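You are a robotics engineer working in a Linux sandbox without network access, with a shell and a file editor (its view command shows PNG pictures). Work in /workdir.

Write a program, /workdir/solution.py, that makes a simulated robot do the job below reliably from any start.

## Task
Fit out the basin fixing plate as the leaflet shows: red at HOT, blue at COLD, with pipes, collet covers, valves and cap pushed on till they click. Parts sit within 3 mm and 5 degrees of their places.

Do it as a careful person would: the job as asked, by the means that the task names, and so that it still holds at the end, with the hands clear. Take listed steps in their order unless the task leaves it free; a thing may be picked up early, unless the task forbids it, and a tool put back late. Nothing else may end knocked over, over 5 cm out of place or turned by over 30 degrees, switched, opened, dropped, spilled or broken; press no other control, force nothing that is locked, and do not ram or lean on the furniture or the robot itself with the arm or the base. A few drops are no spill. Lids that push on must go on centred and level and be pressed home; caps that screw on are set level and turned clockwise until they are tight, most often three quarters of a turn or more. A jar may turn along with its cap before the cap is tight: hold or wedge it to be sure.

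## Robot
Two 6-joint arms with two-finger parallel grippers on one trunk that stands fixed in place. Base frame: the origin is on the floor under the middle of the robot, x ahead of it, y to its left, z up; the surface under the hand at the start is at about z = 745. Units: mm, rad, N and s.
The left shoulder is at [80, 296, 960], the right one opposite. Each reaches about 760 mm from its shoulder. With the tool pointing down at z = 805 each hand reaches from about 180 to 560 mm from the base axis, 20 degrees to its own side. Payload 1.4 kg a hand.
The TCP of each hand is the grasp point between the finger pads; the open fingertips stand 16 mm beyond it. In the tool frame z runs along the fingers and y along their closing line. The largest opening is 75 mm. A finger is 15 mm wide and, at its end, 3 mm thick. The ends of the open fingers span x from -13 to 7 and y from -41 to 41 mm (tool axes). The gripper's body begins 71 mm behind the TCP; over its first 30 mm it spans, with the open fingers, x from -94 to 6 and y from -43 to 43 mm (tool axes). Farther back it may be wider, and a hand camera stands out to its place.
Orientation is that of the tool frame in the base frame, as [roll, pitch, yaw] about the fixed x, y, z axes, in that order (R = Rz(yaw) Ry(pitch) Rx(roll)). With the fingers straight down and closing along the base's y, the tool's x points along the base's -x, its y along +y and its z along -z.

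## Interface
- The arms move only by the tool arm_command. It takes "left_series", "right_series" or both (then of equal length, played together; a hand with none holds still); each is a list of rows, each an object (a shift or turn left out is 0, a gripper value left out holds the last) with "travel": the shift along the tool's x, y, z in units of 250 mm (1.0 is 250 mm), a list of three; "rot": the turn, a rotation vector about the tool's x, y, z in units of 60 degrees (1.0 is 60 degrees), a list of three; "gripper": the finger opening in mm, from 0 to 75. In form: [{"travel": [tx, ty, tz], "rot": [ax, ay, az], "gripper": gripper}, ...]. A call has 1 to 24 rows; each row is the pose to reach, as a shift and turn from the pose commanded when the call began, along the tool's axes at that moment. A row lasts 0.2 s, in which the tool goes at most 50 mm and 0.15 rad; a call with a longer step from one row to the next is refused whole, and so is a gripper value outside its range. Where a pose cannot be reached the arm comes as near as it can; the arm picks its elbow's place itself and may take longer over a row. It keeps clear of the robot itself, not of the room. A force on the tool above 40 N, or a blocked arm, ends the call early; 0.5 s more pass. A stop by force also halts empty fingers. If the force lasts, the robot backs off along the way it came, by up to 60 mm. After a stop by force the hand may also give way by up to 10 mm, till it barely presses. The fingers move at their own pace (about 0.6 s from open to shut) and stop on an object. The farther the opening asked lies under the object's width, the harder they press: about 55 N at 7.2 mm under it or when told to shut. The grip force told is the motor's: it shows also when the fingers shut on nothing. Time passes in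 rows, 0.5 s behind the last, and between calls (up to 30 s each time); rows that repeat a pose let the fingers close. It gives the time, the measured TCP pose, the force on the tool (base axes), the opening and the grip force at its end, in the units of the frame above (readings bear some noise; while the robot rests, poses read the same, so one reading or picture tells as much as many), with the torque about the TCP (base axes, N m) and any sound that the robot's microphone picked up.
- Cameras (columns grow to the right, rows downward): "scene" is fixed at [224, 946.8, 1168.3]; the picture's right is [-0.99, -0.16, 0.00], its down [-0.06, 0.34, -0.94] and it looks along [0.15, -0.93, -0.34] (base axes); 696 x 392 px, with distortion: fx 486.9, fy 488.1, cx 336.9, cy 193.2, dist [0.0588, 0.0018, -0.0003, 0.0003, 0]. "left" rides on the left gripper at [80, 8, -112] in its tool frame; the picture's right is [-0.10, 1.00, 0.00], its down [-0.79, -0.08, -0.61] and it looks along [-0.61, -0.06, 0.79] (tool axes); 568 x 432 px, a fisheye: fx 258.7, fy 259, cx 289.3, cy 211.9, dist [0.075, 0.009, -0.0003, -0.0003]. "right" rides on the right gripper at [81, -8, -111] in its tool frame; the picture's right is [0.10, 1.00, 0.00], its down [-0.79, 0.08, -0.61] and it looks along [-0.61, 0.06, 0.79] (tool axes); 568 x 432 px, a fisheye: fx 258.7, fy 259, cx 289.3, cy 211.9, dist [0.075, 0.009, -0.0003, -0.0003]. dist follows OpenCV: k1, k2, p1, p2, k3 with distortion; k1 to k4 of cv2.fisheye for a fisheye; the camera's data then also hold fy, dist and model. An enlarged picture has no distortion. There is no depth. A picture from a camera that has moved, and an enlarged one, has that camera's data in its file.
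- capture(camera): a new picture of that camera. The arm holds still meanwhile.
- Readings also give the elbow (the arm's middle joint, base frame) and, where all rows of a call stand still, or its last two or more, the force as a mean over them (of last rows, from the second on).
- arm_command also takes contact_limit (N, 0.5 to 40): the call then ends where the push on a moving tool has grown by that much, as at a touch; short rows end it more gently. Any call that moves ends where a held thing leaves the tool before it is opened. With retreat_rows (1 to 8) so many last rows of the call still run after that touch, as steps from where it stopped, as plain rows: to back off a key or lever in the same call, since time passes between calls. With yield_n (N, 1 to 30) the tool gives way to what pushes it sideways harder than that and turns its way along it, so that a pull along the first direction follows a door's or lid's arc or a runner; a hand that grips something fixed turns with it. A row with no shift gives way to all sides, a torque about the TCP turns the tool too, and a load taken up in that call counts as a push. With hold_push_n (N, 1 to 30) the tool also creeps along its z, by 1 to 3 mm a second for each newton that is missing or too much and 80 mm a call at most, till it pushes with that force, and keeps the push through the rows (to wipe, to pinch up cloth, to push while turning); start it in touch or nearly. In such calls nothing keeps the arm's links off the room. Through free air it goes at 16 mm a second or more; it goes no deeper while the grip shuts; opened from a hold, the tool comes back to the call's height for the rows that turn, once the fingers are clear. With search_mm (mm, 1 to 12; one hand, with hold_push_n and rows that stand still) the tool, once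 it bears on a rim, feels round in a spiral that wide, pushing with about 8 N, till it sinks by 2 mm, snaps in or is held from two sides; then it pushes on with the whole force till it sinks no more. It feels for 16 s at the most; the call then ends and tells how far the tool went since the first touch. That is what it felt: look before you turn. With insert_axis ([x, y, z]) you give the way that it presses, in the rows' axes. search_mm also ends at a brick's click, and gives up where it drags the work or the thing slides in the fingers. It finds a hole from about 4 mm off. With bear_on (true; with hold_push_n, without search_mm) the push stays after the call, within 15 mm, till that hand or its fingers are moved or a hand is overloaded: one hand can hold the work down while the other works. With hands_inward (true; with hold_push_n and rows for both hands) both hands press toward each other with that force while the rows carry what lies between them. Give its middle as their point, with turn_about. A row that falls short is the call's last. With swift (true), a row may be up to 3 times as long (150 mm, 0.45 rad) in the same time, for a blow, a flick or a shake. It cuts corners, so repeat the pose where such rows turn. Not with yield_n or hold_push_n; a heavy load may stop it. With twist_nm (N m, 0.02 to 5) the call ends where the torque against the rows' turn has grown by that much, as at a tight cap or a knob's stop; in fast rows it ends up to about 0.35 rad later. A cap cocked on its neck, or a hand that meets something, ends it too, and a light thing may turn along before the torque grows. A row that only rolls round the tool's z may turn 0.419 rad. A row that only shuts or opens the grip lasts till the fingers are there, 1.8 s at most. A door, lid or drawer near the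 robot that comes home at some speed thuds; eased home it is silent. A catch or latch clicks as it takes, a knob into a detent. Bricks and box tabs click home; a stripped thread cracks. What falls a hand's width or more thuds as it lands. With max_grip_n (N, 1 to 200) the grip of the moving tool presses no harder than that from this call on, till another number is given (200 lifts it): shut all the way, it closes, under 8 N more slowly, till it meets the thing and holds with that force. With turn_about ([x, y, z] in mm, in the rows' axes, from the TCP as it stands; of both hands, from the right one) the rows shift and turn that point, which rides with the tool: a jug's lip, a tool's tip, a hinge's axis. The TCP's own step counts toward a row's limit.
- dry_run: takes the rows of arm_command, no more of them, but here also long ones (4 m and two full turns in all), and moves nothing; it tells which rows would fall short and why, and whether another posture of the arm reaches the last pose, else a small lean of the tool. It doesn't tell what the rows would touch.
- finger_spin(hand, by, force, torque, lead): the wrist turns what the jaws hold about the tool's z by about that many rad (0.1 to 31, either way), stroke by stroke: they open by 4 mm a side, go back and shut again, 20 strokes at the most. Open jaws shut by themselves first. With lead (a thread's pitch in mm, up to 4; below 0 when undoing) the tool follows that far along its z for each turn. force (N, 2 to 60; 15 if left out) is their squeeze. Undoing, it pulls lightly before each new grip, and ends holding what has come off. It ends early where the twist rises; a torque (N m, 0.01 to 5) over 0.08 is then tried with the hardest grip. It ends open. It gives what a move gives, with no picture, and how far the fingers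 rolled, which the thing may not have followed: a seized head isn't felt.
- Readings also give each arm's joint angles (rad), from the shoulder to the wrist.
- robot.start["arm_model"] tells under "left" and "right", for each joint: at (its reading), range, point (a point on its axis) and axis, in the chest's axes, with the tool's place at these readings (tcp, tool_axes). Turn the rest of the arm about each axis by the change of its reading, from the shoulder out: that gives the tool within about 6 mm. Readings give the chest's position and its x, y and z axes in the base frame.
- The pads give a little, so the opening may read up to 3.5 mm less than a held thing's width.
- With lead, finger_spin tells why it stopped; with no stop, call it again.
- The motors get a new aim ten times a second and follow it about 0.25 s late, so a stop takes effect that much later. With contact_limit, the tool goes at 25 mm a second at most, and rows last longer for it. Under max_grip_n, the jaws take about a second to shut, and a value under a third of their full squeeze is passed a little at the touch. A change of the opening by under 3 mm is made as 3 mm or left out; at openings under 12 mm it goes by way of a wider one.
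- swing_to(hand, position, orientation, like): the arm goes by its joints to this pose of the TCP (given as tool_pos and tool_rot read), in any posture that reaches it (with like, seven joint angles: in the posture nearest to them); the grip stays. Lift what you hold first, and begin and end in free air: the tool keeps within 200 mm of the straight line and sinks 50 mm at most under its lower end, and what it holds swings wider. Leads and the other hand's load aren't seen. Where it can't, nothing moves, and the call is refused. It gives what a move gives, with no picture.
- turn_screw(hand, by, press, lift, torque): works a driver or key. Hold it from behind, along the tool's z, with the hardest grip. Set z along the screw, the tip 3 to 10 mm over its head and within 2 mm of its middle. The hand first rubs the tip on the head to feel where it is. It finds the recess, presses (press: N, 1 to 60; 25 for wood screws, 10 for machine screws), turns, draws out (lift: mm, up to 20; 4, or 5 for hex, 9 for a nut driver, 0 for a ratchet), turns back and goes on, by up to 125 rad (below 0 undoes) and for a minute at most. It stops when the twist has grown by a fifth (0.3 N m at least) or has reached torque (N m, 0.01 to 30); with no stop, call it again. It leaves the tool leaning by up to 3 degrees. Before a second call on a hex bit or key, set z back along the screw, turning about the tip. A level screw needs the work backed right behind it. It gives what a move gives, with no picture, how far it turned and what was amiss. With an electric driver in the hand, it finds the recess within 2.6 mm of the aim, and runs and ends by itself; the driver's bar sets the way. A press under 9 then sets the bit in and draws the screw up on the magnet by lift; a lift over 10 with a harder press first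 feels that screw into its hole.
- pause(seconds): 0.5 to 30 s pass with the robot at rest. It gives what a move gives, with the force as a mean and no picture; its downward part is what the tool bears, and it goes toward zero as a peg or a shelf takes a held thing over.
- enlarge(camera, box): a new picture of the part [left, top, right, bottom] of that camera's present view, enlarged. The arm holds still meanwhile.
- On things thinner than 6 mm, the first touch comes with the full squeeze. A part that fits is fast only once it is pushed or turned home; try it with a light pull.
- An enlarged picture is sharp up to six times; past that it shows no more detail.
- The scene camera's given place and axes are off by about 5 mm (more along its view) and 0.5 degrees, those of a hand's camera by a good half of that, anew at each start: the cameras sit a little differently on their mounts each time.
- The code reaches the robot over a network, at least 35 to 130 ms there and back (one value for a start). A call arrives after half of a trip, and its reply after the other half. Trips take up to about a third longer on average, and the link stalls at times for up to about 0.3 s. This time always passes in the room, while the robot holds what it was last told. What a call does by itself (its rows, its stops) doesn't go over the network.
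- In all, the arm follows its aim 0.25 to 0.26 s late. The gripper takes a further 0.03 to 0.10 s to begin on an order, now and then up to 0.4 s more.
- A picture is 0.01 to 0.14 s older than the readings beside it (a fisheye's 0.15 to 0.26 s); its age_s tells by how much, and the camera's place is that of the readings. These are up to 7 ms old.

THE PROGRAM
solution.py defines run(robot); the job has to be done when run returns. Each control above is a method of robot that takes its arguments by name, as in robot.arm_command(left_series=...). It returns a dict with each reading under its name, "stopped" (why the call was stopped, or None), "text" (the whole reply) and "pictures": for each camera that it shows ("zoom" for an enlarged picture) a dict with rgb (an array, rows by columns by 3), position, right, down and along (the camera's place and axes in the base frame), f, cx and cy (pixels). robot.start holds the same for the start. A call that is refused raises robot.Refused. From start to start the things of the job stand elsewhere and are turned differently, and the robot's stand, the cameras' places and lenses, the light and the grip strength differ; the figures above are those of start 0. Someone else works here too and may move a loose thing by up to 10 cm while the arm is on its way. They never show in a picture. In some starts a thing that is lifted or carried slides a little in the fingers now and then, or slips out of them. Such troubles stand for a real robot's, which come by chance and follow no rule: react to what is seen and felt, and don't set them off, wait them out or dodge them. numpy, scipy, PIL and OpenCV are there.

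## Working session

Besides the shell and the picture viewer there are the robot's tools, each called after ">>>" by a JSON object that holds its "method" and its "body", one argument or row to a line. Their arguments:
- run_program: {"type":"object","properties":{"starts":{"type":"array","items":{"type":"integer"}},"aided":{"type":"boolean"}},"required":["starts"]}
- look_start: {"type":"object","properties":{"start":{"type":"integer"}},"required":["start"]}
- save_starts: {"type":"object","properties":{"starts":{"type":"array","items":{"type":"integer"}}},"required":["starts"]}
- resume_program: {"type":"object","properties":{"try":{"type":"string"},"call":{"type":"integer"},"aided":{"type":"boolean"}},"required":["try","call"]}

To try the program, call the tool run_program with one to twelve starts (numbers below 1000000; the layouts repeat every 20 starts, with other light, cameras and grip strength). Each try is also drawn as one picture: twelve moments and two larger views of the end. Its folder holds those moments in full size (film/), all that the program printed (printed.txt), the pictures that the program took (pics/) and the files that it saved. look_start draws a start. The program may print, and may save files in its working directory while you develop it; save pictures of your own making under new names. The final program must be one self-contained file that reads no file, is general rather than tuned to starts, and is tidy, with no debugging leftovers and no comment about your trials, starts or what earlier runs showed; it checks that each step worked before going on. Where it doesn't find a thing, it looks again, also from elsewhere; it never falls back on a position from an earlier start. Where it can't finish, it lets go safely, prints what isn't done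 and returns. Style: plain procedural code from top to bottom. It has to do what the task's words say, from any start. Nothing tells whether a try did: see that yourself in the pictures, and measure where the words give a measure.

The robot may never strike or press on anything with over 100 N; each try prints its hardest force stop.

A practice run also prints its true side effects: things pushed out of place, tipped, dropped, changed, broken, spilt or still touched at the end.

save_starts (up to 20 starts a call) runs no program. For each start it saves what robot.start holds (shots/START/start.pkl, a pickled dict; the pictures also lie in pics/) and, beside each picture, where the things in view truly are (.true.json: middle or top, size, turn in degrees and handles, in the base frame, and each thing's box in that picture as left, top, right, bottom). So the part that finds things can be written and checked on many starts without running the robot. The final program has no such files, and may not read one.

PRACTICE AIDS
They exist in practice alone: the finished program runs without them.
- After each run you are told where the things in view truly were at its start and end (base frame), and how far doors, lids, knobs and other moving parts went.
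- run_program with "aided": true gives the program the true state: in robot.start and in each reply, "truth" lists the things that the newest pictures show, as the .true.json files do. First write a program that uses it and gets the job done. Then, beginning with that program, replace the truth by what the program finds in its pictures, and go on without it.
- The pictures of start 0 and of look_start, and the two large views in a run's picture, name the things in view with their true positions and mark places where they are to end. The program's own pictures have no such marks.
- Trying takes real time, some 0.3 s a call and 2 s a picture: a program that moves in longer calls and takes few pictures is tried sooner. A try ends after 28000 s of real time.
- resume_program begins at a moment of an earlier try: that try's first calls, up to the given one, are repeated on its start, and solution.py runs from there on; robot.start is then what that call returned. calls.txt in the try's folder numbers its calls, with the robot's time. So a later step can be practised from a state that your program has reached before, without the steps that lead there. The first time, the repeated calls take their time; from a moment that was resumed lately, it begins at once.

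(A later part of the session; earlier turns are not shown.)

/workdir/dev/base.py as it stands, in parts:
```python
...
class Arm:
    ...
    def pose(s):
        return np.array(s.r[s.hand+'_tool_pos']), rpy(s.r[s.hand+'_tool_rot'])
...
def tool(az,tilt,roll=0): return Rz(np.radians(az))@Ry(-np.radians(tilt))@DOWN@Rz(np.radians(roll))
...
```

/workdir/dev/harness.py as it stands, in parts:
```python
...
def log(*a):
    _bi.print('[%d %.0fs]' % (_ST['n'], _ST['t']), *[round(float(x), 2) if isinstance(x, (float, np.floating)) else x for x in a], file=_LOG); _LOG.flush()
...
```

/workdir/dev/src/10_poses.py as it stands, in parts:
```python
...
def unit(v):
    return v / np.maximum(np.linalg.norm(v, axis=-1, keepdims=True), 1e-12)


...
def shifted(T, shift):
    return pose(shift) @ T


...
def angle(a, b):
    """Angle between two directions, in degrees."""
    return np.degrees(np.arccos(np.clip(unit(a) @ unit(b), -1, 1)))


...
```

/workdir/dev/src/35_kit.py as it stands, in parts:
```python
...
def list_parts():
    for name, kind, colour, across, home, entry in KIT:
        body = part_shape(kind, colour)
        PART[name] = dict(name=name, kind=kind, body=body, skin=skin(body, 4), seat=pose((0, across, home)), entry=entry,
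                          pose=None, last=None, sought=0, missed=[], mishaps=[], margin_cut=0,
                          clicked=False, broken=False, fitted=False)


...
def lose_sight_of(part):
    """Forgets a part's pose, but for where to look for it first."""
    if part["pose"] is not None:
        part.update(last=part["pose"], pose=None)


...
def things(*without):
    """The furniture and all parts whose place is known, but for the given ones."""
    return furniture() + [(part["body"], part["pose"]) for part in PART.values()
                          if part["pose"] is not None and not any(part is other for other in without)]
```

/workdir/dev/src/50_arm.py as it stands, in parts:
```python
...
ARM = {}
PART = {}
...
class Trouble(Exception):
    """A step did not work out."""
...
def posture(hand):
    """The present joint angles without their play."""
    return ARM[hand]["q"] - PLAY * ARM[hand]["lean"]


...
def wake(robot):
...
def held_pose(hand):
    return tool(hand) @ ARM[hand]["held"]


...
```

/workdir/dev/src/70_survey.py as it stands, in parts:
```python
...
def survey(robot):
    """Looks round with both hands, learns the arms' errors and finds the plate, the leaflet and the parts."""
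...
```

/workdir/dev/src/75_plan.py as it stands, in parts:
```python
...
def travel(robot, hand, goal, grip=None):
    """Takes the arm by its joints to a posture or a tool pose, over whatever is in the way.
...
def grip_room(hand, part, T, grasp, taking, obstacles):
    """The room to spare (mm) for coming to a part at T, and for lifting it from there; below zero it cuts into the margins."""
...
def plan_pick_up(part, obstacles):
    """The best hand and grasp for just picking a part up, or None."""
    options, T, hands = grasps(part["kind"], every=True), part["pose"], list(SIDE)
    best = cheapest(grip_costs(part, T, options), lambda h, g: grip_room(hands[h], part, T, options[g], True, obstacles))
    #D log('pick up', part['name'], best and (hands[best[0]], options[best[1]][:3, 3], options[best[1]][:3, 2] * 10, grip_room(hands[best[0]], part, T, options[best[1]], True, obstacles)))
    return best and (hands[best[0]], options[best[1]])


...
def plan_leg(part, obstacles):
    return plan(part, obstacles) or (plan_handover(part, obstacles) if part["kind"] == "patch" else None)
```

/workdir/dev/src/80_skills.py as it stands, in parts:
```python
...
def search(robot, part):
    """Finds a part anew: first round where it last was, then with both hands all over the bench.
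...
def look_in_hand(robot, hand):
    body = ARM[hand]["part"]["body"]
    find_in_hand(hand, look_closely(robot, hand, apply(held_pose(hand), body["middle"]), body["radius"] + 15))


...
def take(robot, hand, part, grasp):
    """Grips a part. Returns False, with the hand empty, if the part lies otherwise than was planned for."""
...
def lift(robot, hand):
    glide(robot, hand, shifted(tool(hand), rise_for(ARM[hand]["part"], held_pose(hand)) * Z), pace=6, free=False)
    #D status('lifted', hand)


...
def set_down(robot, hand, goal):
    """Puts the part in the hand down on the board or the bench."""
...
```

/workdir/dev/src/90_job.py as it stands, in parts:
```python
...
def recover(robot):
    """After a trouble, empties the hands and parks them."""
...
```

```bash
cd /workdir && cat dev/src/50_arm* dev/t_all.py dev/build.py dev/t_drag.py
```

```text
# ---------------------------------------------------------------- the arms

JOINT_LOW = np.array([-2.583, -1.536, 0.035, -1.536, 0.035, -2.059])
JOINT_HIGH = np.array([3.019, 2.059, 3.054, 1.536, 3.107, 2.059])
UPPER_ARM, FOREARM, WRIST = 264.0, np.array([245.0, 0, 60]), 74.0
TOOL_OFFSET = np.array([44.0, 0, 166.3])
TOOL_AXES = np.array([[0, 0, 1.0], [0, 1, 0], [-1, 0, 0]])
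STIFFNESS = np.array([80, 80, 80, 10, 10, 10.0])
TRAIL = np.array([[-4, -26, -12, -11, -10, -11], [4, 18, 9, 10, 10, 11]]) / 1000
LEAST_STEP = np.array([0.002, 0.003, 0.005, 0.003, 0.003, 0.003])
SAG = np.array([0.0009, 0.0013, 0.004])
PLAY = np.array([0.0028, 0.001, 0.0002, 0.0005, 0.002, 0.0007])
ERROR_SPREAD = np.r_[[0.04] * 6, [0.001] * 3, [0.0005] * 6, [0.004] * 3, [4.0] * 3, [0.005] * 3, [1.5] * 3]

WORLD = {}
ARM = {}
PART = {}
#D TRACE = []


class Trouble(Exception):
    """A step did not work out."""


def tool_axes(azimuth, tilt):
    """The tool pointing down, leaned by tilt so that it points toward the azimuth, the camera behind it."""
    return (turn(Z, azimuth) @ turn(Y, 180 - tilt))[:3, :3]


def chain(hand, q):
    """Points of the shoulder, elbow, forearm's end and wrist, and the tool's pose, in the robot's frame."""
    side = SIDE[hand]
    R = spin(-side * q[0] * Z)
    shoulder = np.array([60, 300 * side, 960]) + 20 * R[:, 0]
    elbow = shoulder + R @ spin(q[1] * Y) @ (UPPER_ARM * Z)
    R = R @ spin((q[1] + q[2] - np.pi / 2) * Y)
    end = elbow + R @ FOREARM
    R = R @ spin(q[3] * Y)
    wrist = end + WRIST * R[:, 0]
    R = R @ spin(side * (q[4] - np.pi / 2) * Z) @ TOOL_AXES @ spin(-side * q[5] * Z)
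    return np.array([shoulder, elbow, end, wrist]), pose(wrist + R @ TOOL_OFFSET, R)


def joints_for(hand, T):
    """Joint angles for a tool pose in the robot's frame, or for many; NaN where the pose is too far."""
    side = SIDE[hand]
    x, y, z = np.moveaxis(T[..., :3, 3] - T[..., :3, :3] @ TOOL_OFFSET - (60, 300 * side, 960), -1, 0)
    swing = np.arctan2(y, x)
    cos, sin = np.cos(swing)[..., None], np.sin(swing)[..., None]
    ahead, across, above = cos * T[..., 0, :3] + sin * T[..., 1, :3], cos * T[..., 1, :3] - sin * T[..., 0, :3], T[..., 2, :3]
    pitch, yaw = np.arctan2(-above[..., 2], ahead[..., 2]), np.arcsin(across[..., 2].clip(-1, 1))
    below = -np.sin(pitch)[..., None] * ahead - np.cos(pitch)[..., None] * above
    out, up = np.hypot(x, y) - 20 - WRIST * np.cos(pitch), z + WRIST * np.sin(pitch)
    fore = np.linalg.norm(FOREARM)
    cosine = (out ** 2 + up ** 2 - UPPER_ARM ** 2 - fore ** 2) / (2 * UPPER_ARM * fore)
    bend = np.where(abs(cosine) <= 1, np.arccos(cosine.clip(-1, 1)), np.nan)
    shoulder = np.arctan2(out, up) - np.arctan2(fore * np.sin(bend), UPPER_ARM + fore * np.cos(bend))
    elbow = bend + np.arctan2(FOREARM[2], FOREARM[0])
    return np.stack([-side * swing, shoulder, elbow, pitch - shoulder - elbow + np.pi / 2,
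                     np.pi / 2 + side * yaw, side * np.arctan2(below[..., 1], below[..., 0])], -1)


def joint_error(hand, q, lean, error):
    """True minus read joint angles: offsets, sag under the arm's weight and play against the last move."""
    points, T = chain(hand, q)
    weights = np.vstack([(points[:-1] + points[1:]) / 2, apply(T, (-44, 0, -100))])
    radial = np.array([np.cos(q[0]), -SIDE[hand] * np.sin(q[0]), 0])
    load = [((weights[j:] - points[j]) @ radial) @ np.array([14, 10, 4.5, 10])[j:] / 1000 for j in range(3)]
    return error[:6] + np.r_[0, (SAG + error[6:9]) * load, 0, 0] - (PLAY + error[9:15]) * lean


def true_base(hand, error):
    return WORLD["base"] @ nudged(np.eye(4), error[21:27], np.array([60, 300 * SIDE[hand], 900]))


def true_tool(hand, q, lean, error):
    return true_base(hand, error) @ chain(hand, q + joint_error(hand, q, lean, error))[1]


def true_mount(hand, error):
    return pose(error[18:21]) @ ARM[hand]["mount"] @ pose(axes=spin(error[15:18]))


def tool(hand):
    """Where the tool truly is, in the work frame."""
    arm = ARM[hand]
    return true_tool(hand, arm["q"], arm["lean"], arm["error"])


def motor_angles(hand, T):
    """The readings at which the tool is truly at T, with the joints in the middle of their play."""
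    error = ARM[hand]["error"]
    q = joints_for(hand, inverse(true_base(hand, error)) @ T)
    return q if np.isnan(q).any() else q - joint_error(hand, q - error[:6], 0, error)


def posture(hand):
    """The present joint angles without their play."""
    return ARM[hand]["q"] - PLAY * ARM[hand]["lean"]


def motion_matrix(hand, q, point):
    """How each joint turns the tool (first three rows) and shifts a point of it (last three), in the work frame."""
    T = true_tool(hand, q, 0, ARM[hand]["error"])
    steps = [true_tool(hand, q + 1e-4 * joint, 0, ARM[hand]["error"]) @ inverse(T) for joint in np.eye(6)]
    return np.array([np.r_[spin_of(S[:3, :3]), apply(S, point) - point] for S in steps]).T / 1e-4


def ease(q):
    """How far (rad) joint angles stay from the joints' ends and from a stretched elbow."""
    return np.nan_to_num(np.minimum(np.minimum(q - JOINT_LOW, JOINT_HIGH - q).min(-1), (q[..., 2] - 0.45) / 2), nan=-1.0)


def read_pose(reply, hand):
    return pose(reply[hand + "_tool_pos"], Rotation.from_euler("xyz", reply[hand + "_tool_rot"]).as_matrix())


def heard(*sounds):
    """How often such sounds have been heard so far."""
    return sum(any(sound in line for sound in sounds) for line in WORLD["heard"])


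def take_readings(reply):
    WORLD["heard"] += [line for line in reply["text"].splitlines() if line.startswith("heard")]
    for hand, arm in ARM.items():
        q = joints_for(hand, read_pose(reply, hand))
        if np.isnan(q).any():
            q = np.delete(reply[hand + "_joint angles"], 2)
        arm["lean"] = np.clip(arm["lean"] + (q - arm["q"]) / np.maximum(PLAY, 0.001), -1, 1)
        arm.update(q=q, opening=reply[hand + "_gripper_width"])
        #D arm.update(force=np.array(reply[hand + "_contact_force"]))
    return reply


def wake(robot):
    scene = robot.start["pictures"]["scene"]
    WORLD.update(base=np.eye(4), plate=np.eye(4), leaflet=[], scene=dict(lens_of(scene), T=camera_pose(scene)), heard=[])
    for hand in SIDE:
        T, picture = read_pose(robot.start, hand), robot.start["pictures"][hand]
        ARM[hand] = dict(q=joints_for(hand, T), lean=np.zeros(6), aim=T, trail=TRAIL.copy(),
                         error=np.zeros(len(ERROR_SPREAD)), part=None, held=None, load=0.0, astray=False, cast=np.zeros(2),
                         mount=inverse(T) @ camera_pose(picture), lens=lens_of(picture))
    take_readings(robot.start)


def send(robot, hand, aims, grip=None, **options):
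    """Plays commanded tool poses (robot's frame); tells whether they ran to their end."""
    arm = ARM[hand]
    steps = []
    for aim in aims:
        last = steps[-1] if steps else arm["aim"]
        distance, degrees = apart(last, aim)
        count = int(max(distance / 48, degrees / 8.3)) + 1
        steps += [between(last, aim, (k + 1) / count) for k in range(count)]
    for first in range(0, len(steps), 24):
        moves = [inverse(arm["aim"]) @ T for T in steps[first:first + 24]]
        rows = [{"travel": (T[:3, 3] / 250).tolist(), "rot": (spin_of(T[:3, :3]) * 3 / np.pi).tolist()} for T in moves]
        if grip is not None:
            rows[0]["gripper"] = float(grip)
        reply = take_readings(robot.arm_command(**{hand + "_series": rows}, **options))
        arm["aim"] = steps[first:first + 24][-1]
        if reply["stopped"] or "out of reach" in reply["text"]:
            arm.update(aim=chain(hand, arm["q"] + arm["trail"].mean(0))[1], astray=True)
            return False
    return True


def regain_aim(robot, hand):
    """After a stop the commanded pose is known only roughly; in free air this sets it anew."""
    arm = ARM[hand]
    if not arm["astray"]:
        return
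    try:
        take_readings(robot.swing_to(hand=hand, position=arm["aim"][:3, 3].tolist(), like=np.insert(arm["q"], 2, 0).tolist(),
                                     orientation=Rotation.from_matrix(arm["aim"][:3, :3]).as_euler("xyz").tolist()))
        arm["astray"] = False
        #D log('   regained', hand, (joints_for(hand, arm['aim']) - arm['q']) * 1000)
    except robot.Refused:
        pass


def give(hand, q, force, point=np.zeros(3)):
    """How far the joints' aims have to lie beyond q for a point of the tool to push with a force (N, work frame)."""
    T = true_tool(hand, q, 0, ARM[hand]["error"])
    return motion_matrix(hand, q, apply(T, point))[3:].T @ force / 1000 / STIFFNESS


def check_grip(hand):
    arm = ARM[hand]
    part = arm["part"]
    if part and part["kind"] == "patch" and heard("crash") and not part["broken"]:
        part["broken"] = True
        raise Trouble("the patch broke")
    if part and arm["opening"] < WIDTH[part["kind"]] - 7:
        part["last"] = held_pose(hand)
        arm.update(part=None, held=None, load=0.0)
        raise Trouble(f"the {part['name']} slipped out of the fingers")


def follow(robot, hand, path, rest=4, grip=None, free=True):
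    """Takes the joints through a list of postures, aiming ahead of each joint by what its friction, play and load take.

    After a move through free air it notes how far each joint trailed in the direction in which it went.
    """
    arm = ARM[hand]
    start = last = posture(hand)
    centre = apply(arm["held"], arm["part"]["body"]["middle"]) if arm["part"] else np.zeros(3)
    sag = [give(hand, q, arm["load"] * Z, centre) if arm["load"] else 0 for q in [start, *path]]
    way, aims, middle = np.zeros(6), [], arm["trail"].mean(0)
    lag = np.nan_to_num(joints_for(hand, arm["aim"]) - arm["q"] - sag[0])
    still = arm["q"] + middle + 0.6 * (lag.clip(*arm["trail"]) - middle)
    for q, extra in zip(path, sag[1:]):
        moving = abs(q - last) > 0.0015
        way, last = np.where(moving, np.sign(q - last), way), np.where(moving, q, last)
        aims.append(chain(hand, np.where(way == 0, still, q + way * PLAY + np.where(way < 0, *arm["trail"])) + extra)[1])
    #D before = arm["q"], lag
    done = send(robot, hand, aims + aims[-1:] * rest, grip)
    #D TRACE.append(dict(n=_ST['n'], hand=hand, start=before[0], lag0=before[1], want=path[-1] - start, way=way, q=arm["q"], aim=joints_for(hand, aims[-1]), miss=path[-1] - posture(hand), trail=arm["trail"].copy(), force=arm["force"], done=done, free=free, rest=rest, rows=len(path), part=arm["part"] and arm["part"]["kind"], unit=give(hand, path[-1], Z, centre), load=arm["load"]))
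    if done:
        went = way * (posture(hand) - start) > 0.0015
        arm["lean"] = np.where(went & (abs(path[-1] - start) > 0.02), way, arm["lean"])
        if free and rest:
            arm["astray"] = arm["astray"] or abs(path[-1] - posture(hand)).max() > 0.08
            miss = (path[-1] - posture(hand)).clip(-0.03, 0.03)
            change = np.where(went, 0.5 * miss, 0.6 * miss + way * LEAST_STEP / 2)
            arm["trail"] = arm["trail"] + np.array([way < 0, way > 0]) * change
    check_grip(hand)
    return done


def glide(robot, hand, T, pace=8.0, **options):
    """Moves the tool on a straight line, by about pace mm a row."""
    start = tool(hand)
    distance, degrees = apart(start, T)
    count = int(max(distance, 4 * degrees) / pace) + 1
    path = [motor_angles(hand, between(start, T, (k + 1) / count)) for k in range(count)]
    if np.isnan(path).any():
        raise Trouble("a place is out of reach")
    return follow(robot, hand, path, **options)


def settle(robot, hand, T, point, within=0.5, height=1.0, degrees=1.0, tries=10):
    """Brings a point that the tool carries to where it is with the tool at T, moving as few joints as will do.

    Joints that stick or jump are used less from then on, and the limits widen from try to try. It ends where the hand is held up.
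    """
    weight, doubt = np.r_[[57.3 / degrees] * 3, 1 / within, 1 / within, 1 / height], LEAST_STEP / 2
    for attempt in range(tries):
        off = T @ inverse(tool(hand))
        miss = weight * np.r_[spin_of(off[:3, :3]), point - apply(inverse(off), point)]
        #D log('      settle', attempt, miss / weight * np.repeat([57.3, 1], 3))
        if max(np.linalg.norm(miss[:3]), np.linalg.norm(miss[3:5]), abs(miss[5])) < 1 + attempt / 12:
            return
        motion = weight[:, None] * motion_matrix(hand, posture(hand), point)
        plans = []
        for chosen in np.array(np.meshgrid(*[(0, 1)] * 6)).reshape(6, -1).T[1:]:
            step = np.linalg.lstsq(motion * chosen, miss, rcond=None)[0] * chosen
            step = np.sign(step) * np.maximum(abs(step), LEAST_STEP)
            left = miss - motion @ step
            askew = max(np.linalg.norm(left[:3]) - 1, 0)
            plans.append((left @ left + 30 * askew ** 2 + ((motion * chosen * doubt) ** 2).sum(), step))
        step = min(plans, key=lambda plan: plan[0])[1]
        aim = posture(hand) + step if abs(step).max() < 0.06 else motor_angles(hand, T)
        if ease(aim) < -0.05 or not follow(robot, hand, [aim]) or abs(aim - posture(hand)).max() > 0.055:
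            #D log('      held up', aim - posture(hand))
            return
        doubt = np.where(step == 0, doubt, np.sqrt(0.7 * doubt ** 2 + 0.3 * (aim - posture(hand)) ** 2))


def stroke(robot, hand, rise):
    """Raises or lowers the part in the hand by the shoulder alone, which moves it most evenly."""
    step = rise / motion_matrix(hand, posture(hand), held_pose(hand)[:3, 3])[5, 1] * np.eye(6)[1]
    follow(robot, hand, [posture(hand) + step * share for share in np.linspace(0.2, 1, 5)], free=False)


def joint_line(start, end, step=0.09):
    count = int(abs(end - start).max() / step) + 1
    shares = np.sin(np.linspace(0, np.pi / 2, int(count * 1.3) + 2)[1:]) ** 2
    return [start + share * (end - start) for share in shares]


def snap(robot, camera, point=None, radius=None):
    """A picture of a camera; with a point, an enlarged one of the ball of that radius round it."""
    arm = ARM.get(camera)
    if point is None:
        picture = robot.capture(camera=camera)["pictures"][camera]
    else:
        lens = dict(arm["lens"], T=tool(camera) @ true_mount(camera, arm["error"])) if arm else WORLD["scene"]
        ball = project(lens, point + radius * unit(np.array(np.meshgrid(*[(-1.0, 0, 1)] * 3)).reshape(3, -1).T))
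        size = lens["size"]
        low, high = np.clip(ball.min(0), 0, np.subtract(size, 40)), np.clip(ball.max(0), 40, size)
        picture = robot.enlarge(camera=camera, box=[int(v) for v in (*low, *high)])["pictures"]["zoom"]
    view = dict(make_view(picture, camera_pose(picture)), camera=camera)
    arms = [thing for hand in ARM if hand != camera for thing in arm_shapes(hand, ARM[hand]["q"])]
    if not arm:
        return dict(view, T=WORLD["scene"]["T"], hand=arms)
    q = joints_for(camera, view["T"] @ inverse(arm["mount"]))
    view = placed(dict(view, q=arm["q"] if np.isnan(q).any() else q, lean=arm["lean"], opening=arm["opening"]))
    return dict(view, hand=view["hand"] + arms)


def placed(view):
    """Sets a view's true camera pose, and the hand that shows in it, from its readings."""
    hand = view["camera"]
    view["tool"] = true_tool(hand, view["q"], view["lean"], ARM[hand]["error"])
    view["T"] = view["tool"] @ true_mount(hand, ARM[hand]["error"])
    view["hand"] = fingers(view["tool"], view["opening"]) + [(solid(PALM[hand]["hulls"][:2]), view["tool"])]
    return view


def fingers(T, opening):
    return [(FINGERS[side], T @ pose((0, side * opening / 2, 0))) for side in (1, -1)]


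def hand_shapes(hand, T, opening):
    return fingers(T, opening) + [(PALM[hand], T)]


def arm_shapes(hand, q):
    """The whole arm in a posture, roughly."""
    joints = apply(WORLD["base"], chain(hand, q)[0])
    links = [(link, pose(a, aligned(Z, b - a))) for link, a, b in zip(LINKS, joints, joints[1:])]
    return links + hand_shapes(hand, true_tool(hand, q, ARM[hand]["lean"], ARM[hand]["error"]), ARM[hand]["opening"])


def held_pose(hand):
    return tool(hand) @ ARM[hand]["held"]


def is_parked(hand):
    return abs(posture(hand) - ARM[hand]["parked"]).max() < 0.15


def in_the_way(hand):
    """All that a hand has to keep clear of, with the other arm and its load."""
    other = ARM[OTHER[hand]]
    load = [(other["part"]["body"], held_pose(OTHER[hand]))] if other["part"] else []
    return things() + arm_shapes(OTHER[hand], other["q"]) + load
def dev_run(robot):
    try: main_run(robot)
    finally: save_state('end')
import sys,glob,re
src=''.join(open(f).read() for f in sorted(glob.glob('/workdir/dev/src/*.py')))
if len(sys.argv)>1 and sys.argv[1]!='final':
    src=src.replace('def run(robot)','def main_run(robot)').replace('#D ','')+open('/workdir/dev/harness.py').read()+open(sys.argv[1]).read()
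    src+='\nSTATE=None\n'
    for a in sys.argv[2:]:
        if a.endswith('.pkl'):
            import base64,zlib;a='STATE=%r'%base64.b64encode(zlib.compress(open(a,'rb').read()))
        src+='\n'+a+'\n'
else:
    src=''.join(l for l in src.splitlines(True) if not l.lstrip().startswith('#D '))
compile(src,'solution.py','exec');open('/workdir/solution.py','w').write(src);print(len(src.splitlines()),'lines')
# shifts the program's idea of the board, as if the board had been moved, to practise finding it again
def dev_run(robot):
    global fit_part, lift
    plain, plain_lift, done = fit_part, lift, []
    which = ['blue pipe', 'collar', 'blue collet cover'][int(robot.start['left_tool_pos'][0] * 10) % 3]
    def upset():
        back = pose((14, -45, 0)) @ turn(Z, 3); done.append(1); log('UPSET', show(WORLD['base']), heading(WORLD['base'][:3, 0]))
        WORLD.update(base=back @ WORLD["base"], leaflet=[(body, back @ T) for body, T in WORLD["leaflet"]])
        WORLD["scene"]["T"] = back @ WORLD["scene"]["T"]
        for p in PART.values():
            if p['pose'] is not None and lowest(p['body'], p['pose']) < -6: p['pose'] = back @ p['pose']
    def lift(robot, hand):
        plain_lift(robot, hand)
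        if ARM[hand]['part']['name'] == which == 'blue collet cover' and not done: upset()
    def fit_part(robot, part):
        plain(robot, part); log('BASE', show(WORLD['base']), heading(WORLD['base'][:3, 0]))
        if part['name'] == which and not done: park(robot, 'left'); park(robot, 'right'); upset()
    try: main_run(robot)
    finally: save_state('end')
```

```bash
cd /workdir && ls runs/035_start136 runs/035_start136/pics | head -40; cat runs/035_start136/printed.txt | head -60; ls runs | wc -l; du -sh runs
```

```text
runs/035_start136:
calls.txt
film
film.png
pics
printed.txt
solution.py

runs/035_start136/pics:
000_left.json
000_left.png
000_right.json
000_right.png
000_scene.json
000_scene.png
005_left.json
005_left.png
008_left.json
008_left.png
012_left.json
012_left.png
015_left.json
015_left.png
017_left.json
017_left.png
020_left.json
020_left.png
022_left.json
022_left.png
026_left.json
026_left.png
029_left.json
029_left.png
031_left.json
031_left.png
035_right.json
035_right.png
038_right.json
038_right.png
042_right.json
Trying again: the waste pipe slipped out of the fingers.
Trying again: the waste pipe was not found.
Trying again: the waste pipe was not found.
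Trying again: the waste pipe was not found.
Trying again: the waste pipe was not found.
Trying again: the waste pipe was not found.
Trying again: the waste pipe was not found.
Trying again: the waste pipe was not found.
Trying again: the waste pipe was not found.
Trying again: the waste pipe was not found.
Trying again: the waste pipe was not found.
Stopped: the waste pipe could not be fitted.
Not fitted: waste pipe, patch, hot rose, cold rose, collar, red valve, blue valve, cap.
152
1.8G	runs
```

```bash
cd /workdir && cp -r dev/src dev/src_033 && grep -n "thud\|heard\|stopped\|leaves" runs/035_start136/calls.txt | head -20; sed -n 1,3p runs/035_start136/calls.txt | cut -c1-400; wc -l runs/035_start136/calls.txt; cat dev/harness.py; cat dev/sm.py; cat dev/lg.sh
```

```text
1 4.2 s arm_command
2 7.3 s arm_command
3 11.2 s arm_command
745 runs/035_start136/calls.txt


# ================= DEV HARNESS (not in the final program) =================
import pickle as _pk, time as _tm, builtins as _bi, traceback as _tb
np.set_printoptions(precision=1, suppress=True, linewidth=220)
_LOG = open('log.txt', 'w')
_ST = dict(n=0, t=0.0, t0=_tm.time(), wait=0.0, robot=None)
def log(*a):
    _bi.print('[%d %.0fs]' % (_ST['n'], _ST['t']), *[round(float(x), 2) if isinstance(x, (float, np.floating)) else x for x in a], file=_LOG); _LOG.flush()
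def print(*a):
    log('PRINT', *a)
    if not str(a[0]).startswith(('Trying', 'While')): _bi.print(*a)
def _slim(o):
    if isinstance(o, dict):
        if 'lab' in o: return {k: (v if k != 'rgb' else cv2.imencode('.jpg', v, [1, 97])[1]) for k, v in o.items() if k not in ('lab', 'hand', 'tints')}
        return {k: _slim(v) for k, v in o.items()}
    if isinstance(o, (list, tuple)): return type(o)(_slim(v) for v in o)
    return o
def dump(name, o):
    _pk.dump(_slim(o), open(name + '.pkl', 'wb'))
class _Robot:
    def __init__(s, r): s._r = r; s.start = r.start; s.Refused = r.Refused
    def __getattr__(s, n):
        f = getattr(s._r, n)
        def g(**kw):
            t = _tm.time(); r = f(**kw); _ST['wait'] += _tm.time() - t; _ST['n'] += 1; _ST['t'] = r.get('time_s', _ST['t'])
            if 'truth' in r: _ST['truth'] = r['truth']
            ex = [l for l in r['text'].split('\n') if not l.startswith(('left_', 'right_', 'chest', 'time_s', 'left joints allow', 'right joints allow', 'taken')) and 'an f, cx' not in l and 'stops so far' not in l]
            if ex or r.get('stopped'): log('   >>', n, {k: v for k, v in kw.items() if 'series' not in k}, [l[:150] for l in ex])
            return r
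        return g
def save_state(name):
    dump('state_%s_%d' % (name.replace(' ', '_'), _ST['n']), dict(ARM={h: dict(a, part=a['part'] and a['part']['name']) for h, a in ARM.items()}, WORLD=WORLD, PART={k: {x: y for x, y in p.items() if x not in ('body', 'seat', 'entry', 'skin')} for k, p in PART.items()}, n=_ST['n'])); dump('trace', TRACE)
def load_state(S=None):
    import base64, zlib
    S = S or _pk.loads(zlib.decompress(base64.b64decode(STATE)))
    ARM.update(S['ARM']); WORLD.update(S['WORLD']); list_parts(); _ST['n'] = S['n']
    for k, p in S['PART'].items(): PART[k].update(p)
    for p in PART.values():
        if p['pose'] is not None and not p['fitted']: p['pose'] = laid_flat(p, p['pose'])
    for a in ARM.values(): a['part'] = a['part'] and PART[a['part']]; a.setdefault('parked', PARKINGS[0]); WORLD.setdefault('heard', [])
def true_place(name):
    return [t for t in _ST.get('truth', []) if name in t['name']]
def run(robot):
    _ST['robot'] = _Robot(robot)
    try: dev_run(_ST['robot'])
    except Exception: print(_tb.format_exc()[-700:])
    dump('trace', TRACE)
    log('real %.0f s, waiting %.0f s' % (_tm.time() - _ST['t0'], _ST['wait']))
def jpg(name, view, things):
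    im = np.ascontiguousarray(view['rgb'][..., ::-1])
    for k, (b, T) in enumerate(things):
        i = visible_edges(view, b, T, [t for j, t in enumerate(things) if j != k], most=3000)
        if len(i):
            for u, v in project(view, apply(T, b['points'][i])): im[int(round(v)), int(round(u))] = (0, 255, 0)
    cv2.imwrite('v%04d_%s.jpg' % (_ST['n'], name.replace(' ', '_')), im)
def show(T): return np.r_[T[:3, 3], np.degrees(T[:2, 2])]
def status(tag, hand):
    a = ARM[hand]; log('  ', tag, show(tool(hand) @ a['held']), 'F', a['force'], 'lag', (joints_for(hand, a['aim']) - a['q']) * 1000, 'w', a['opening'])
def jpgs(name, views, things_):
    for v in views: jpg(name + '_' + v['camera'], v, things_)
# compact per-run summary: python3 dev/sm.py 022 [starts]
import sys,glob,re
for d in sorted(glob.glob('/workdir/runs/%s_start*'%sys.argv[1]),key=lambda d:int(d.split('start')[-1])):
    if len(sys.argv)>2 and d.split('start')[-1] not in sys.argv[2:]: continue
    out=[];cur='';first=None;lastpress='';notes=[]
    for l in open(d+'/log.txt'):
        m=re.match(r'\[(\d+) (\d+)s\] *(.*)',l)
        if not m: continue
        n,t=int(m[1]),m[3]
        if t.startswith('plan') or t.startswith('handover plan'):
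            first=first or n; lean=re.search(r"\('(\w)\w+', (-?\d+), ('?)",t); cur+=' H' if t[0]=='h' else ' %s%s%s'%(lean[1],lean[2],'' if lean[3] else '>')
        elif re.match(r'stroke \d',t): cur+='t'
        elif t.startswith('press'):
            f=int(t.split()[1]); lastpress=f
            if f>=28: cur+='P'
        elif 'heard: snap' in t or 'click' in t: cur+='!'
        elif t.startswith('home?'): cur+='h'
        elif t.startswith('found'): cur+='S' if n>50 else ''
        elif t.startswith('>>'): cur+='{%d %s}'%(n,t.split('[',1)[-1][1:].replace('hand out of reach, approached as far as the arm can','OOR')[:38])
        elif t.startswith('PRINT'): cur+='<%d %s>'%(n,t[6:].replace('Trying again: ','')[:45])
        elif t.startswith('===='):
            out.append('%s@%s:%s%s'%(''.join(w[:2] for w in t.split()[1:-1]),first,cur,'' if t.endswith('True') else ' FAIL')); cur='';first=None
    print('--',d.split('start')[-1],' | '.join(out),cur, '| end',n)
#!/bin/bash
# dev/lg.sh RUN from to
awk -v a=${2:-0} -v b=${3:-99999} '{ if (match($0,/^\[[0-9]+/)) n=substr($0,2,RLENGTH-1)+0; if (n>=a && n<=b) print }' /workdir/runs/$1/log.txt | grep -v "variants\|spot \|found \|settle [0-9]\|travel " | cut -c1-${W:-200}
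```

View /workdir/runs/035_start136/film.png

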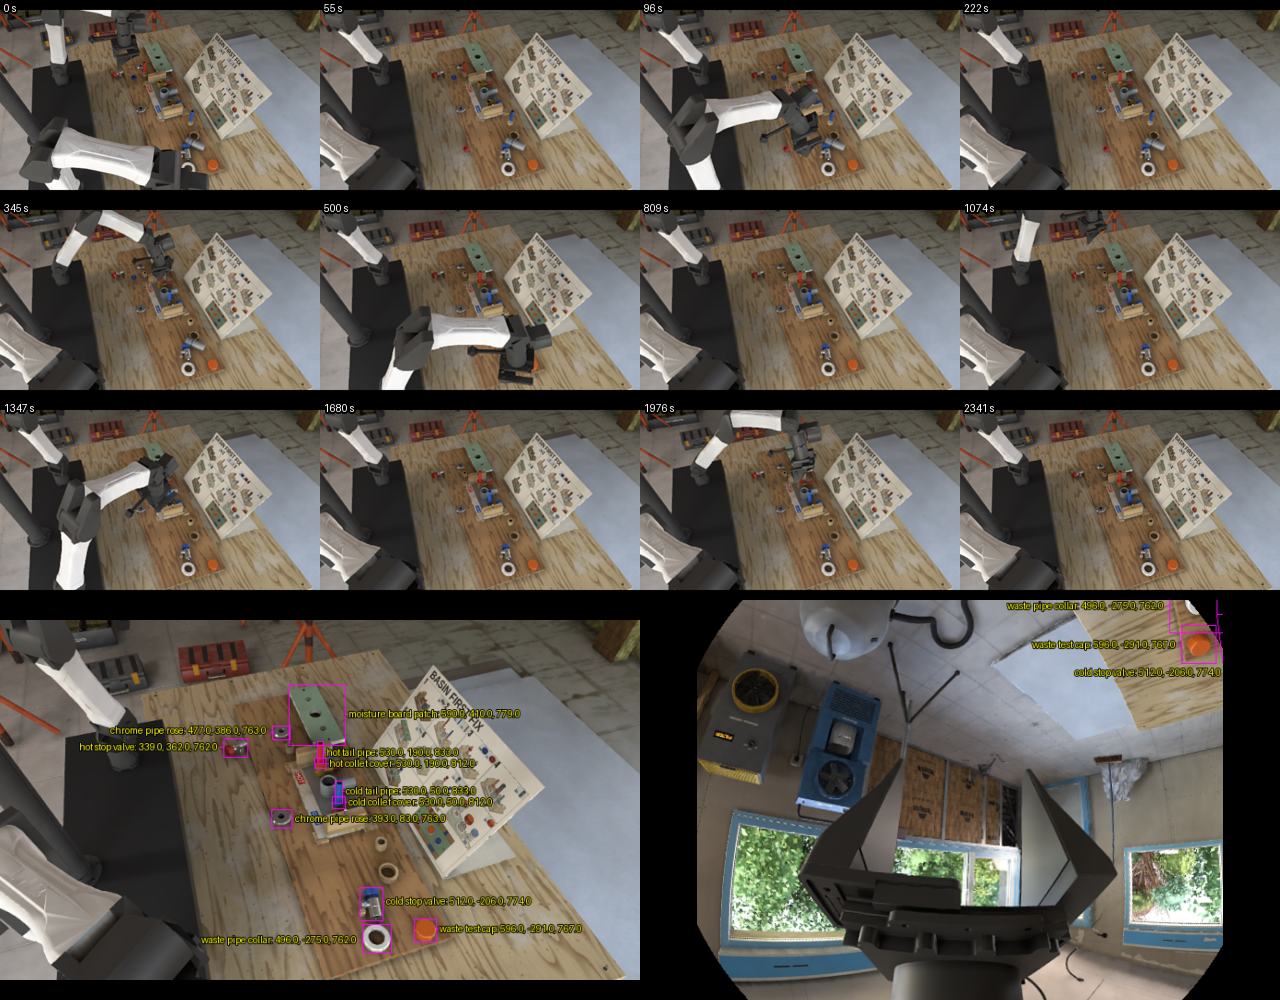

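```bash
cd /workdir && cat > dev/t_depth.py <<'EOF'
# lifts lying valves / waste pipes at several grip depths and logs how they hold
def dev_run(robot):
    wake(robot); list_parts(); survey(robot)
    for part in PART.values():
        if part['kind'] not in ('valve', 'waste') or part['pose'] is None or part['pose'][2, 2] > 0.7: continue
        for deeper in (6, 3, 0, 6, 3, 0, -1.5, -3):
            try:
                if part['pose'] is None: search(robot, part)
                for _ in range(3):
                    leg = plan_leg(part, things(part)) or plan_pick_up(part, things(part))
                    if not leg: raise Trouble('no grip')
                    hand, grasp = leg[:2]
                    lean = angle(grasp[:3, 2], -Z)
                    grasp = grasp @ pose(deeper * Z)
                    spare = grip_room(hand, part, part['pose'], grasp, True, things(part))
                    if spare < -3: raise Trouble('no room %.1f' % spare)
                    if take(robot, hand, part, grasp): break
                    if part['pose'] is None: search(robot, part)
                else: raise Trouble('not taken')
                was = held_pose(hand); w0 = ARM[hand]['opening']
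                def axis_depth():
                    H = ARM[hand]['held']; a = H[:3, 2]; n = unit(Z - a * a[2])
                    return max((np.array([x, 0, 16]) - H[:3, 3]) @ n for x in (-7, 5.5))
                d0 = axis_depth()
                log('TEST', part['name'], 'deeper', deeper, 'lean', lean, 'spare', spare, 'w', w0, 'depth', d0)
                lift(robot, hand); look_in_hand(robot, hand); d1 = axis_depth(); w1 = ARM[hand]['opening']
                here = posture(hand)
                travel(robot, hand, shifted(tool(hand), 30 * Z)); travel(robot, hand, here)
                look_in_hand(robot, hand); d2 = axis_depth()
                log('RESULT', part['name'], 'deeper', deeper, 'lean', lean, 'depths', d0, d1, d2, 'w', w0, w1, ARM[hand]['opening'])
                set_down(robot, hand, part['last'])
            except Trouble as t:
                log('RESULT', part['name'], 'deeper', deeper, 'TROUBLE', t)
                recover(robot); lose_sight_of(part)
                if 'not found' in str(t): break
    recover(robot)
EOF
python3 dev/build.py dev/t_depth.py
```

```text
2410 lines
```

>>> {"method": "run_program", "body": {
  "starts": [136,70,71,72]
}}

```text
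start 136: the program ran to its end; ended at 1092 s after 426 calls; force stops 0; side effects: none; picture: runs/036_start136/film.png
truly, at the start (base frame, mm): chrome pipe rose middle [477.0, 386.0, 763.0], turned 116.0 degrees; chrome pipe rose middle [393.0, 83.0, 763.0], turned 148.0 degrees; moisture board patch middle [590.0, 410.0, 779.0], turned -90.0 degrees; waste pipe collar middle [496.0, -275.0, 762.0], turned 157.0 degrees; hot tail pipe middle [480.0, 310.0, 807.0], turned -90.0 degrees; hot collet cover middle [358.0, -131.0, 756.0], turned -43.0 degrees; hot stop valve middle [339.0, 362.0, 762.0], turned 99.0 degrees; cold tail pipe middle [595.0, -70.0, 807.0], turned -90.0 degrees; cold collet cover middle [415.0, 310.0, 762.0], turned -90.0 degrees; cold stop valve middle [512.0, -206.0, 774.0], turned -28.0 degrees; waste tail pipe middle [567.0, -184.0, 772.0], turned -133.0 degrees; waste test cap middle [596.0, -291.0, 767.0], turned -48.0 degrees; basin fixing plate middle [530.0, 120.0, 798.0], turned -90.0 degrees; basin tails board middle [510.0, 120.0, 762.0], turned -90.0 degrees
truly, at the end (base frame, mm): chrome pipe rose middle [477.0, 386.0, 763.0], turned 116.0 degrees; chrome pipe rose middle [393.0, 83.0, 763.0], turned 148.0 degrees; moisture board patch middle [590.0, 410.0, 779.0], turned -90.0 degrees; waste pipe collar middle [496.0, -275.0, 762.0], turned 157.0 degrees; hot tail pipe middle [480.0, 310.0, 807.0], turned -90.0 degrees; hot collet cover middle [358.0, -131.0, 756.0], turned -43.0 degrees; hot stop valve middle [341.0, 358.0, 759.0], turned -37.0 degrees; cold tail pipe middle [595.0, -70.0, 807.0], turned -90.0 degrees; cold collet cover middle [415.0, 310.0, 762.0], turned -90.0 degrees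; cold stop valve middle [509.0, -205.0, 774.0], turned -27.0 degrees; waste tail pipe middle [575.0, -195.0, 772.0], turned -135.0 degrees; waste test cap middle [596.0, -291.0, 767.0], turned -48.0 degrees

start 70: the program ran to its end; ended at 1086 s after 495 calls; force stops 0; side effects: none; picture: runs/036_start70/film.png
truly, at the start (base frame, mm): chrome pipe rose middle [452.0, 322.0, 763.0], turned 114.0 degrees; chrome pipe rose middle [254.0, -28.0, 751.0], turned 138.0 degrees; moisture board patch middle [590.0, 260.0, 779.0], turned -90.0 degrees; waste pipe collar middle [564.0, -342.0, 762.0], turned 176.0 degrees; hot tail pipe middle [480.0, 160.0, 807.0], turned -90.0 degrees; hot collet cover middle [316.0, -255.0, 750.0], turned -138.0 degrees; hot stop valve middle [378.0, 266.0, 770.0], turned -141.0 degrees; cold tail pipe middle [595.0, -220.0, 807.0], turned -90.0 degrees; cold collet cover middle [277.0, 69.0, 750.0], turned -112.0 degrees; cold stop valve middle [510.0, -399.0, 771.0], turned -43.0 degrees; waste tail pipe middle [557.0, -249.0, 773.0], turned -97.0 degrees; waste test cap middle [596.0, -420.0, 767.0], turned -36.0 degrees; basin fixing plate middle [530.0, -30.0, 798.0], turned -90.0 degrees; basin tails board middle [510.0, -30.0, 762.0], turned -90.0 degrees
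truly, at the end (base frame, mm): chrome pipe rose middle [452.0, 322.0, 763.0], turned 114.0 degrees; chrome pipe rose middle [254.0, -28.0, 751.0], turned 138.0 degrees; moisture board patch middle [590.0, 260.0, 779.0], turned -90.0 degrees; waste pipe collar middle [564.0, -342.0, 762.0], turned 176.0 degrees; hot tail pipe middle [480.0, 160.0, 807.0], turned -90.0 degrees; hot collet cover middle [316.0, -255.0, 750.0], turned -138.0 degrees; hot stop valve middle [376.0, 271.0, 770.0], turned -138.0 degrees; cold tail pipe middle [594.0, -220.0, 807.0], turned -90.0 degrees; cold collet cover middle [277.0, 69.0, 750.0], turned -112.0 degrees; cold stop valve middle [524.0, -409.0, 771.0], turned -35.0 degrees; waste tail pipe middle [569.0, -249.0, 773.0], turned 86.0 degrees; waste test cap middle [596.0, -420.0, 767.0], turned -36.0 degrees

start 71: the program ran to its end; ended at 704 s after 348 calls; force stops 0; side effects: none; picture: runs/036_start71/film.png
truly, at the start (base frame, mm): chrome pipe rose middle [482.0, 348.0, 763.0], turned 68.0 degrees; chrome pipe rose middle [278.0, -8.0, 751.0], turned 5.0 degrees; moisture board patch middle [590.0, 260.0, 779.0], turned -90.0 degrees; waste pipe collar middle [488.0, -355.0, 762.0], turned 129.0 degrees; hot tail pipe middle [480.0, 160.0, 807.0], turned -90.0 degrees; hot collet cover middle [360.0, -255.0, 757.0], turned 152.0 degrees; hot stop valve middle [297.0, 257.0, 759.0], turned 124.0 degrees; cold tail pipe middle [595.0, -220.0, 807.0], turned -90.0 degrees; cold collet cover middle [381.0, 174.0, 762.0], turned 100.0 degrees; cold stop valve middle [478.0, -438.0, 771.0], turned 136.0 degrees; waste tail pipe middle [580.0, -295.0, 802.0], turned -90.0 degrees;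 waste test cap middle [574.0, -437.0, 767.0], turned -144.0 degrees; basin fixing plate middle [530.0, -30.0, 798.0], turned -90.0 degrees; basin tails board middle [510.0, -30.0, 762.0], turned -90.0 degrees
truly, at the end (base frame, mm): chrome pipe rose middle [482.0, 348.0, 763.0], turned 68.0 degrees; chrome pipe rose middle [278.0, -8.0, 751.0], turned 5.0 degrees; moisture board patch middle [590.0, 260.0, 779.0], turned -90.0 degrees; waste pipe collar middle [488.0, -355.0, 762.0], turned 129.0 degrees; hot tail pipe middle [480.0, 160.0, 807.0], turned -90.0 degrees; hot collet cover middle [360.0, -255.0, 756.0], turned 152.0 degrees; hot stop valve middle [300.0, 269.0, 759.0], turned 123.0 degrees; cold tail pipe middle [595.0, -220.0, 807.0], turned -90.0 degrees; cold collet cover middle [381.0, 174.0, 762.0], turned 100.0 degrees; cold stop valve middle [468.0, -441.0, 771.0], turned 136.0 degrees; waste tail pipe middle [580.0, -295.0, 802.0], turned -91.0 degrees; waste test cap middle [574.0, -437.0, 767.0], turned -144.0 degrees

start 72: the program ran to its end; ended at 1082 s after 501 calls; force stops 0; side effects: none; picture: runs/036_start72/film.png
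truly, at the start (base frame, mm): chrome pipe rose middle [499.0, 370.0, 763.0], turned -116.0 degrees; chrome pipe rose middle [308.0, -91.0, 751.0], turned -17.0 degrees; moisture board patch middle [590.0, 310.0, 779.0], turned -90.0 degrees; waste pipe collar middle [534.0, -187.0, 762.0], turned -134.0 degrees; hot tail pipe middle [480.0, 210.0, 807.0], turned -90.0 degrees; hot collet cover middle [363.0, -293.0, 758.0], turned 95.0 degrees; hot stop valve middle [306.0, 314.0, 759.0], turned 108.0 degrees; cold tail pipe middle [595.0, -170.0, 807.0], turned -90.0 degrees; cold collet cover middle [377.0, 205.0, 762.0], turned -5.0 degrees; cold stop valve middle [471.0, -402.0, 770.0], turned -141.0 degrees; waste tail pipe middle [607.0, -303.0, 773.0], turned 40.0 degrees; waste test cap middle [616.0, -416.0, 767.0], turned 72.0 degrees; basin fixing plate middle [530.0, 20.0, 798.0], turned -90.0 degrees; basin tails board middle [510.0, 20.0, 762.0], turned -90.0 degrees
truly, at the end (base frame, mm): chrome pipe rose middle [499.0, 370.0, 763.0], turned -116.0 degrees; chrome pipe rose middle [308.0, -91.0, 751.0], turned -17.0 degrees; moisture board patch middle [590.0, 310.0, 779.0], turned -90.0 degrees; waste pipe collar middle [534.0, -187.0, 762.0], turned -134.0 degrees; hot tail pipe middle [480.0, 210.0, 807.0], turned -90.0 degrees; hot collet cover middle [363.0, -293.0, 758.0], turned 96.0 degrees; hot stop valve middle [297.0, 312.0, 759.0], turned 112.0 degrees; cold tail pipe middle [595.0, -170.0, 807.0], turned -90.0 degrees; cold collet cover middle [377.0, 205.0, 762.0], turned -5.0 degrees; cold stop valve middle [489.0, -429.0, 764.0], turned -147.0 degrees; waste tail pipe middle [633.0, -303.0, 773.0], turned -80.0 degrees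; waste test cap middle [616.0, -416.0, 767.0], turned 72.0 degrees
```

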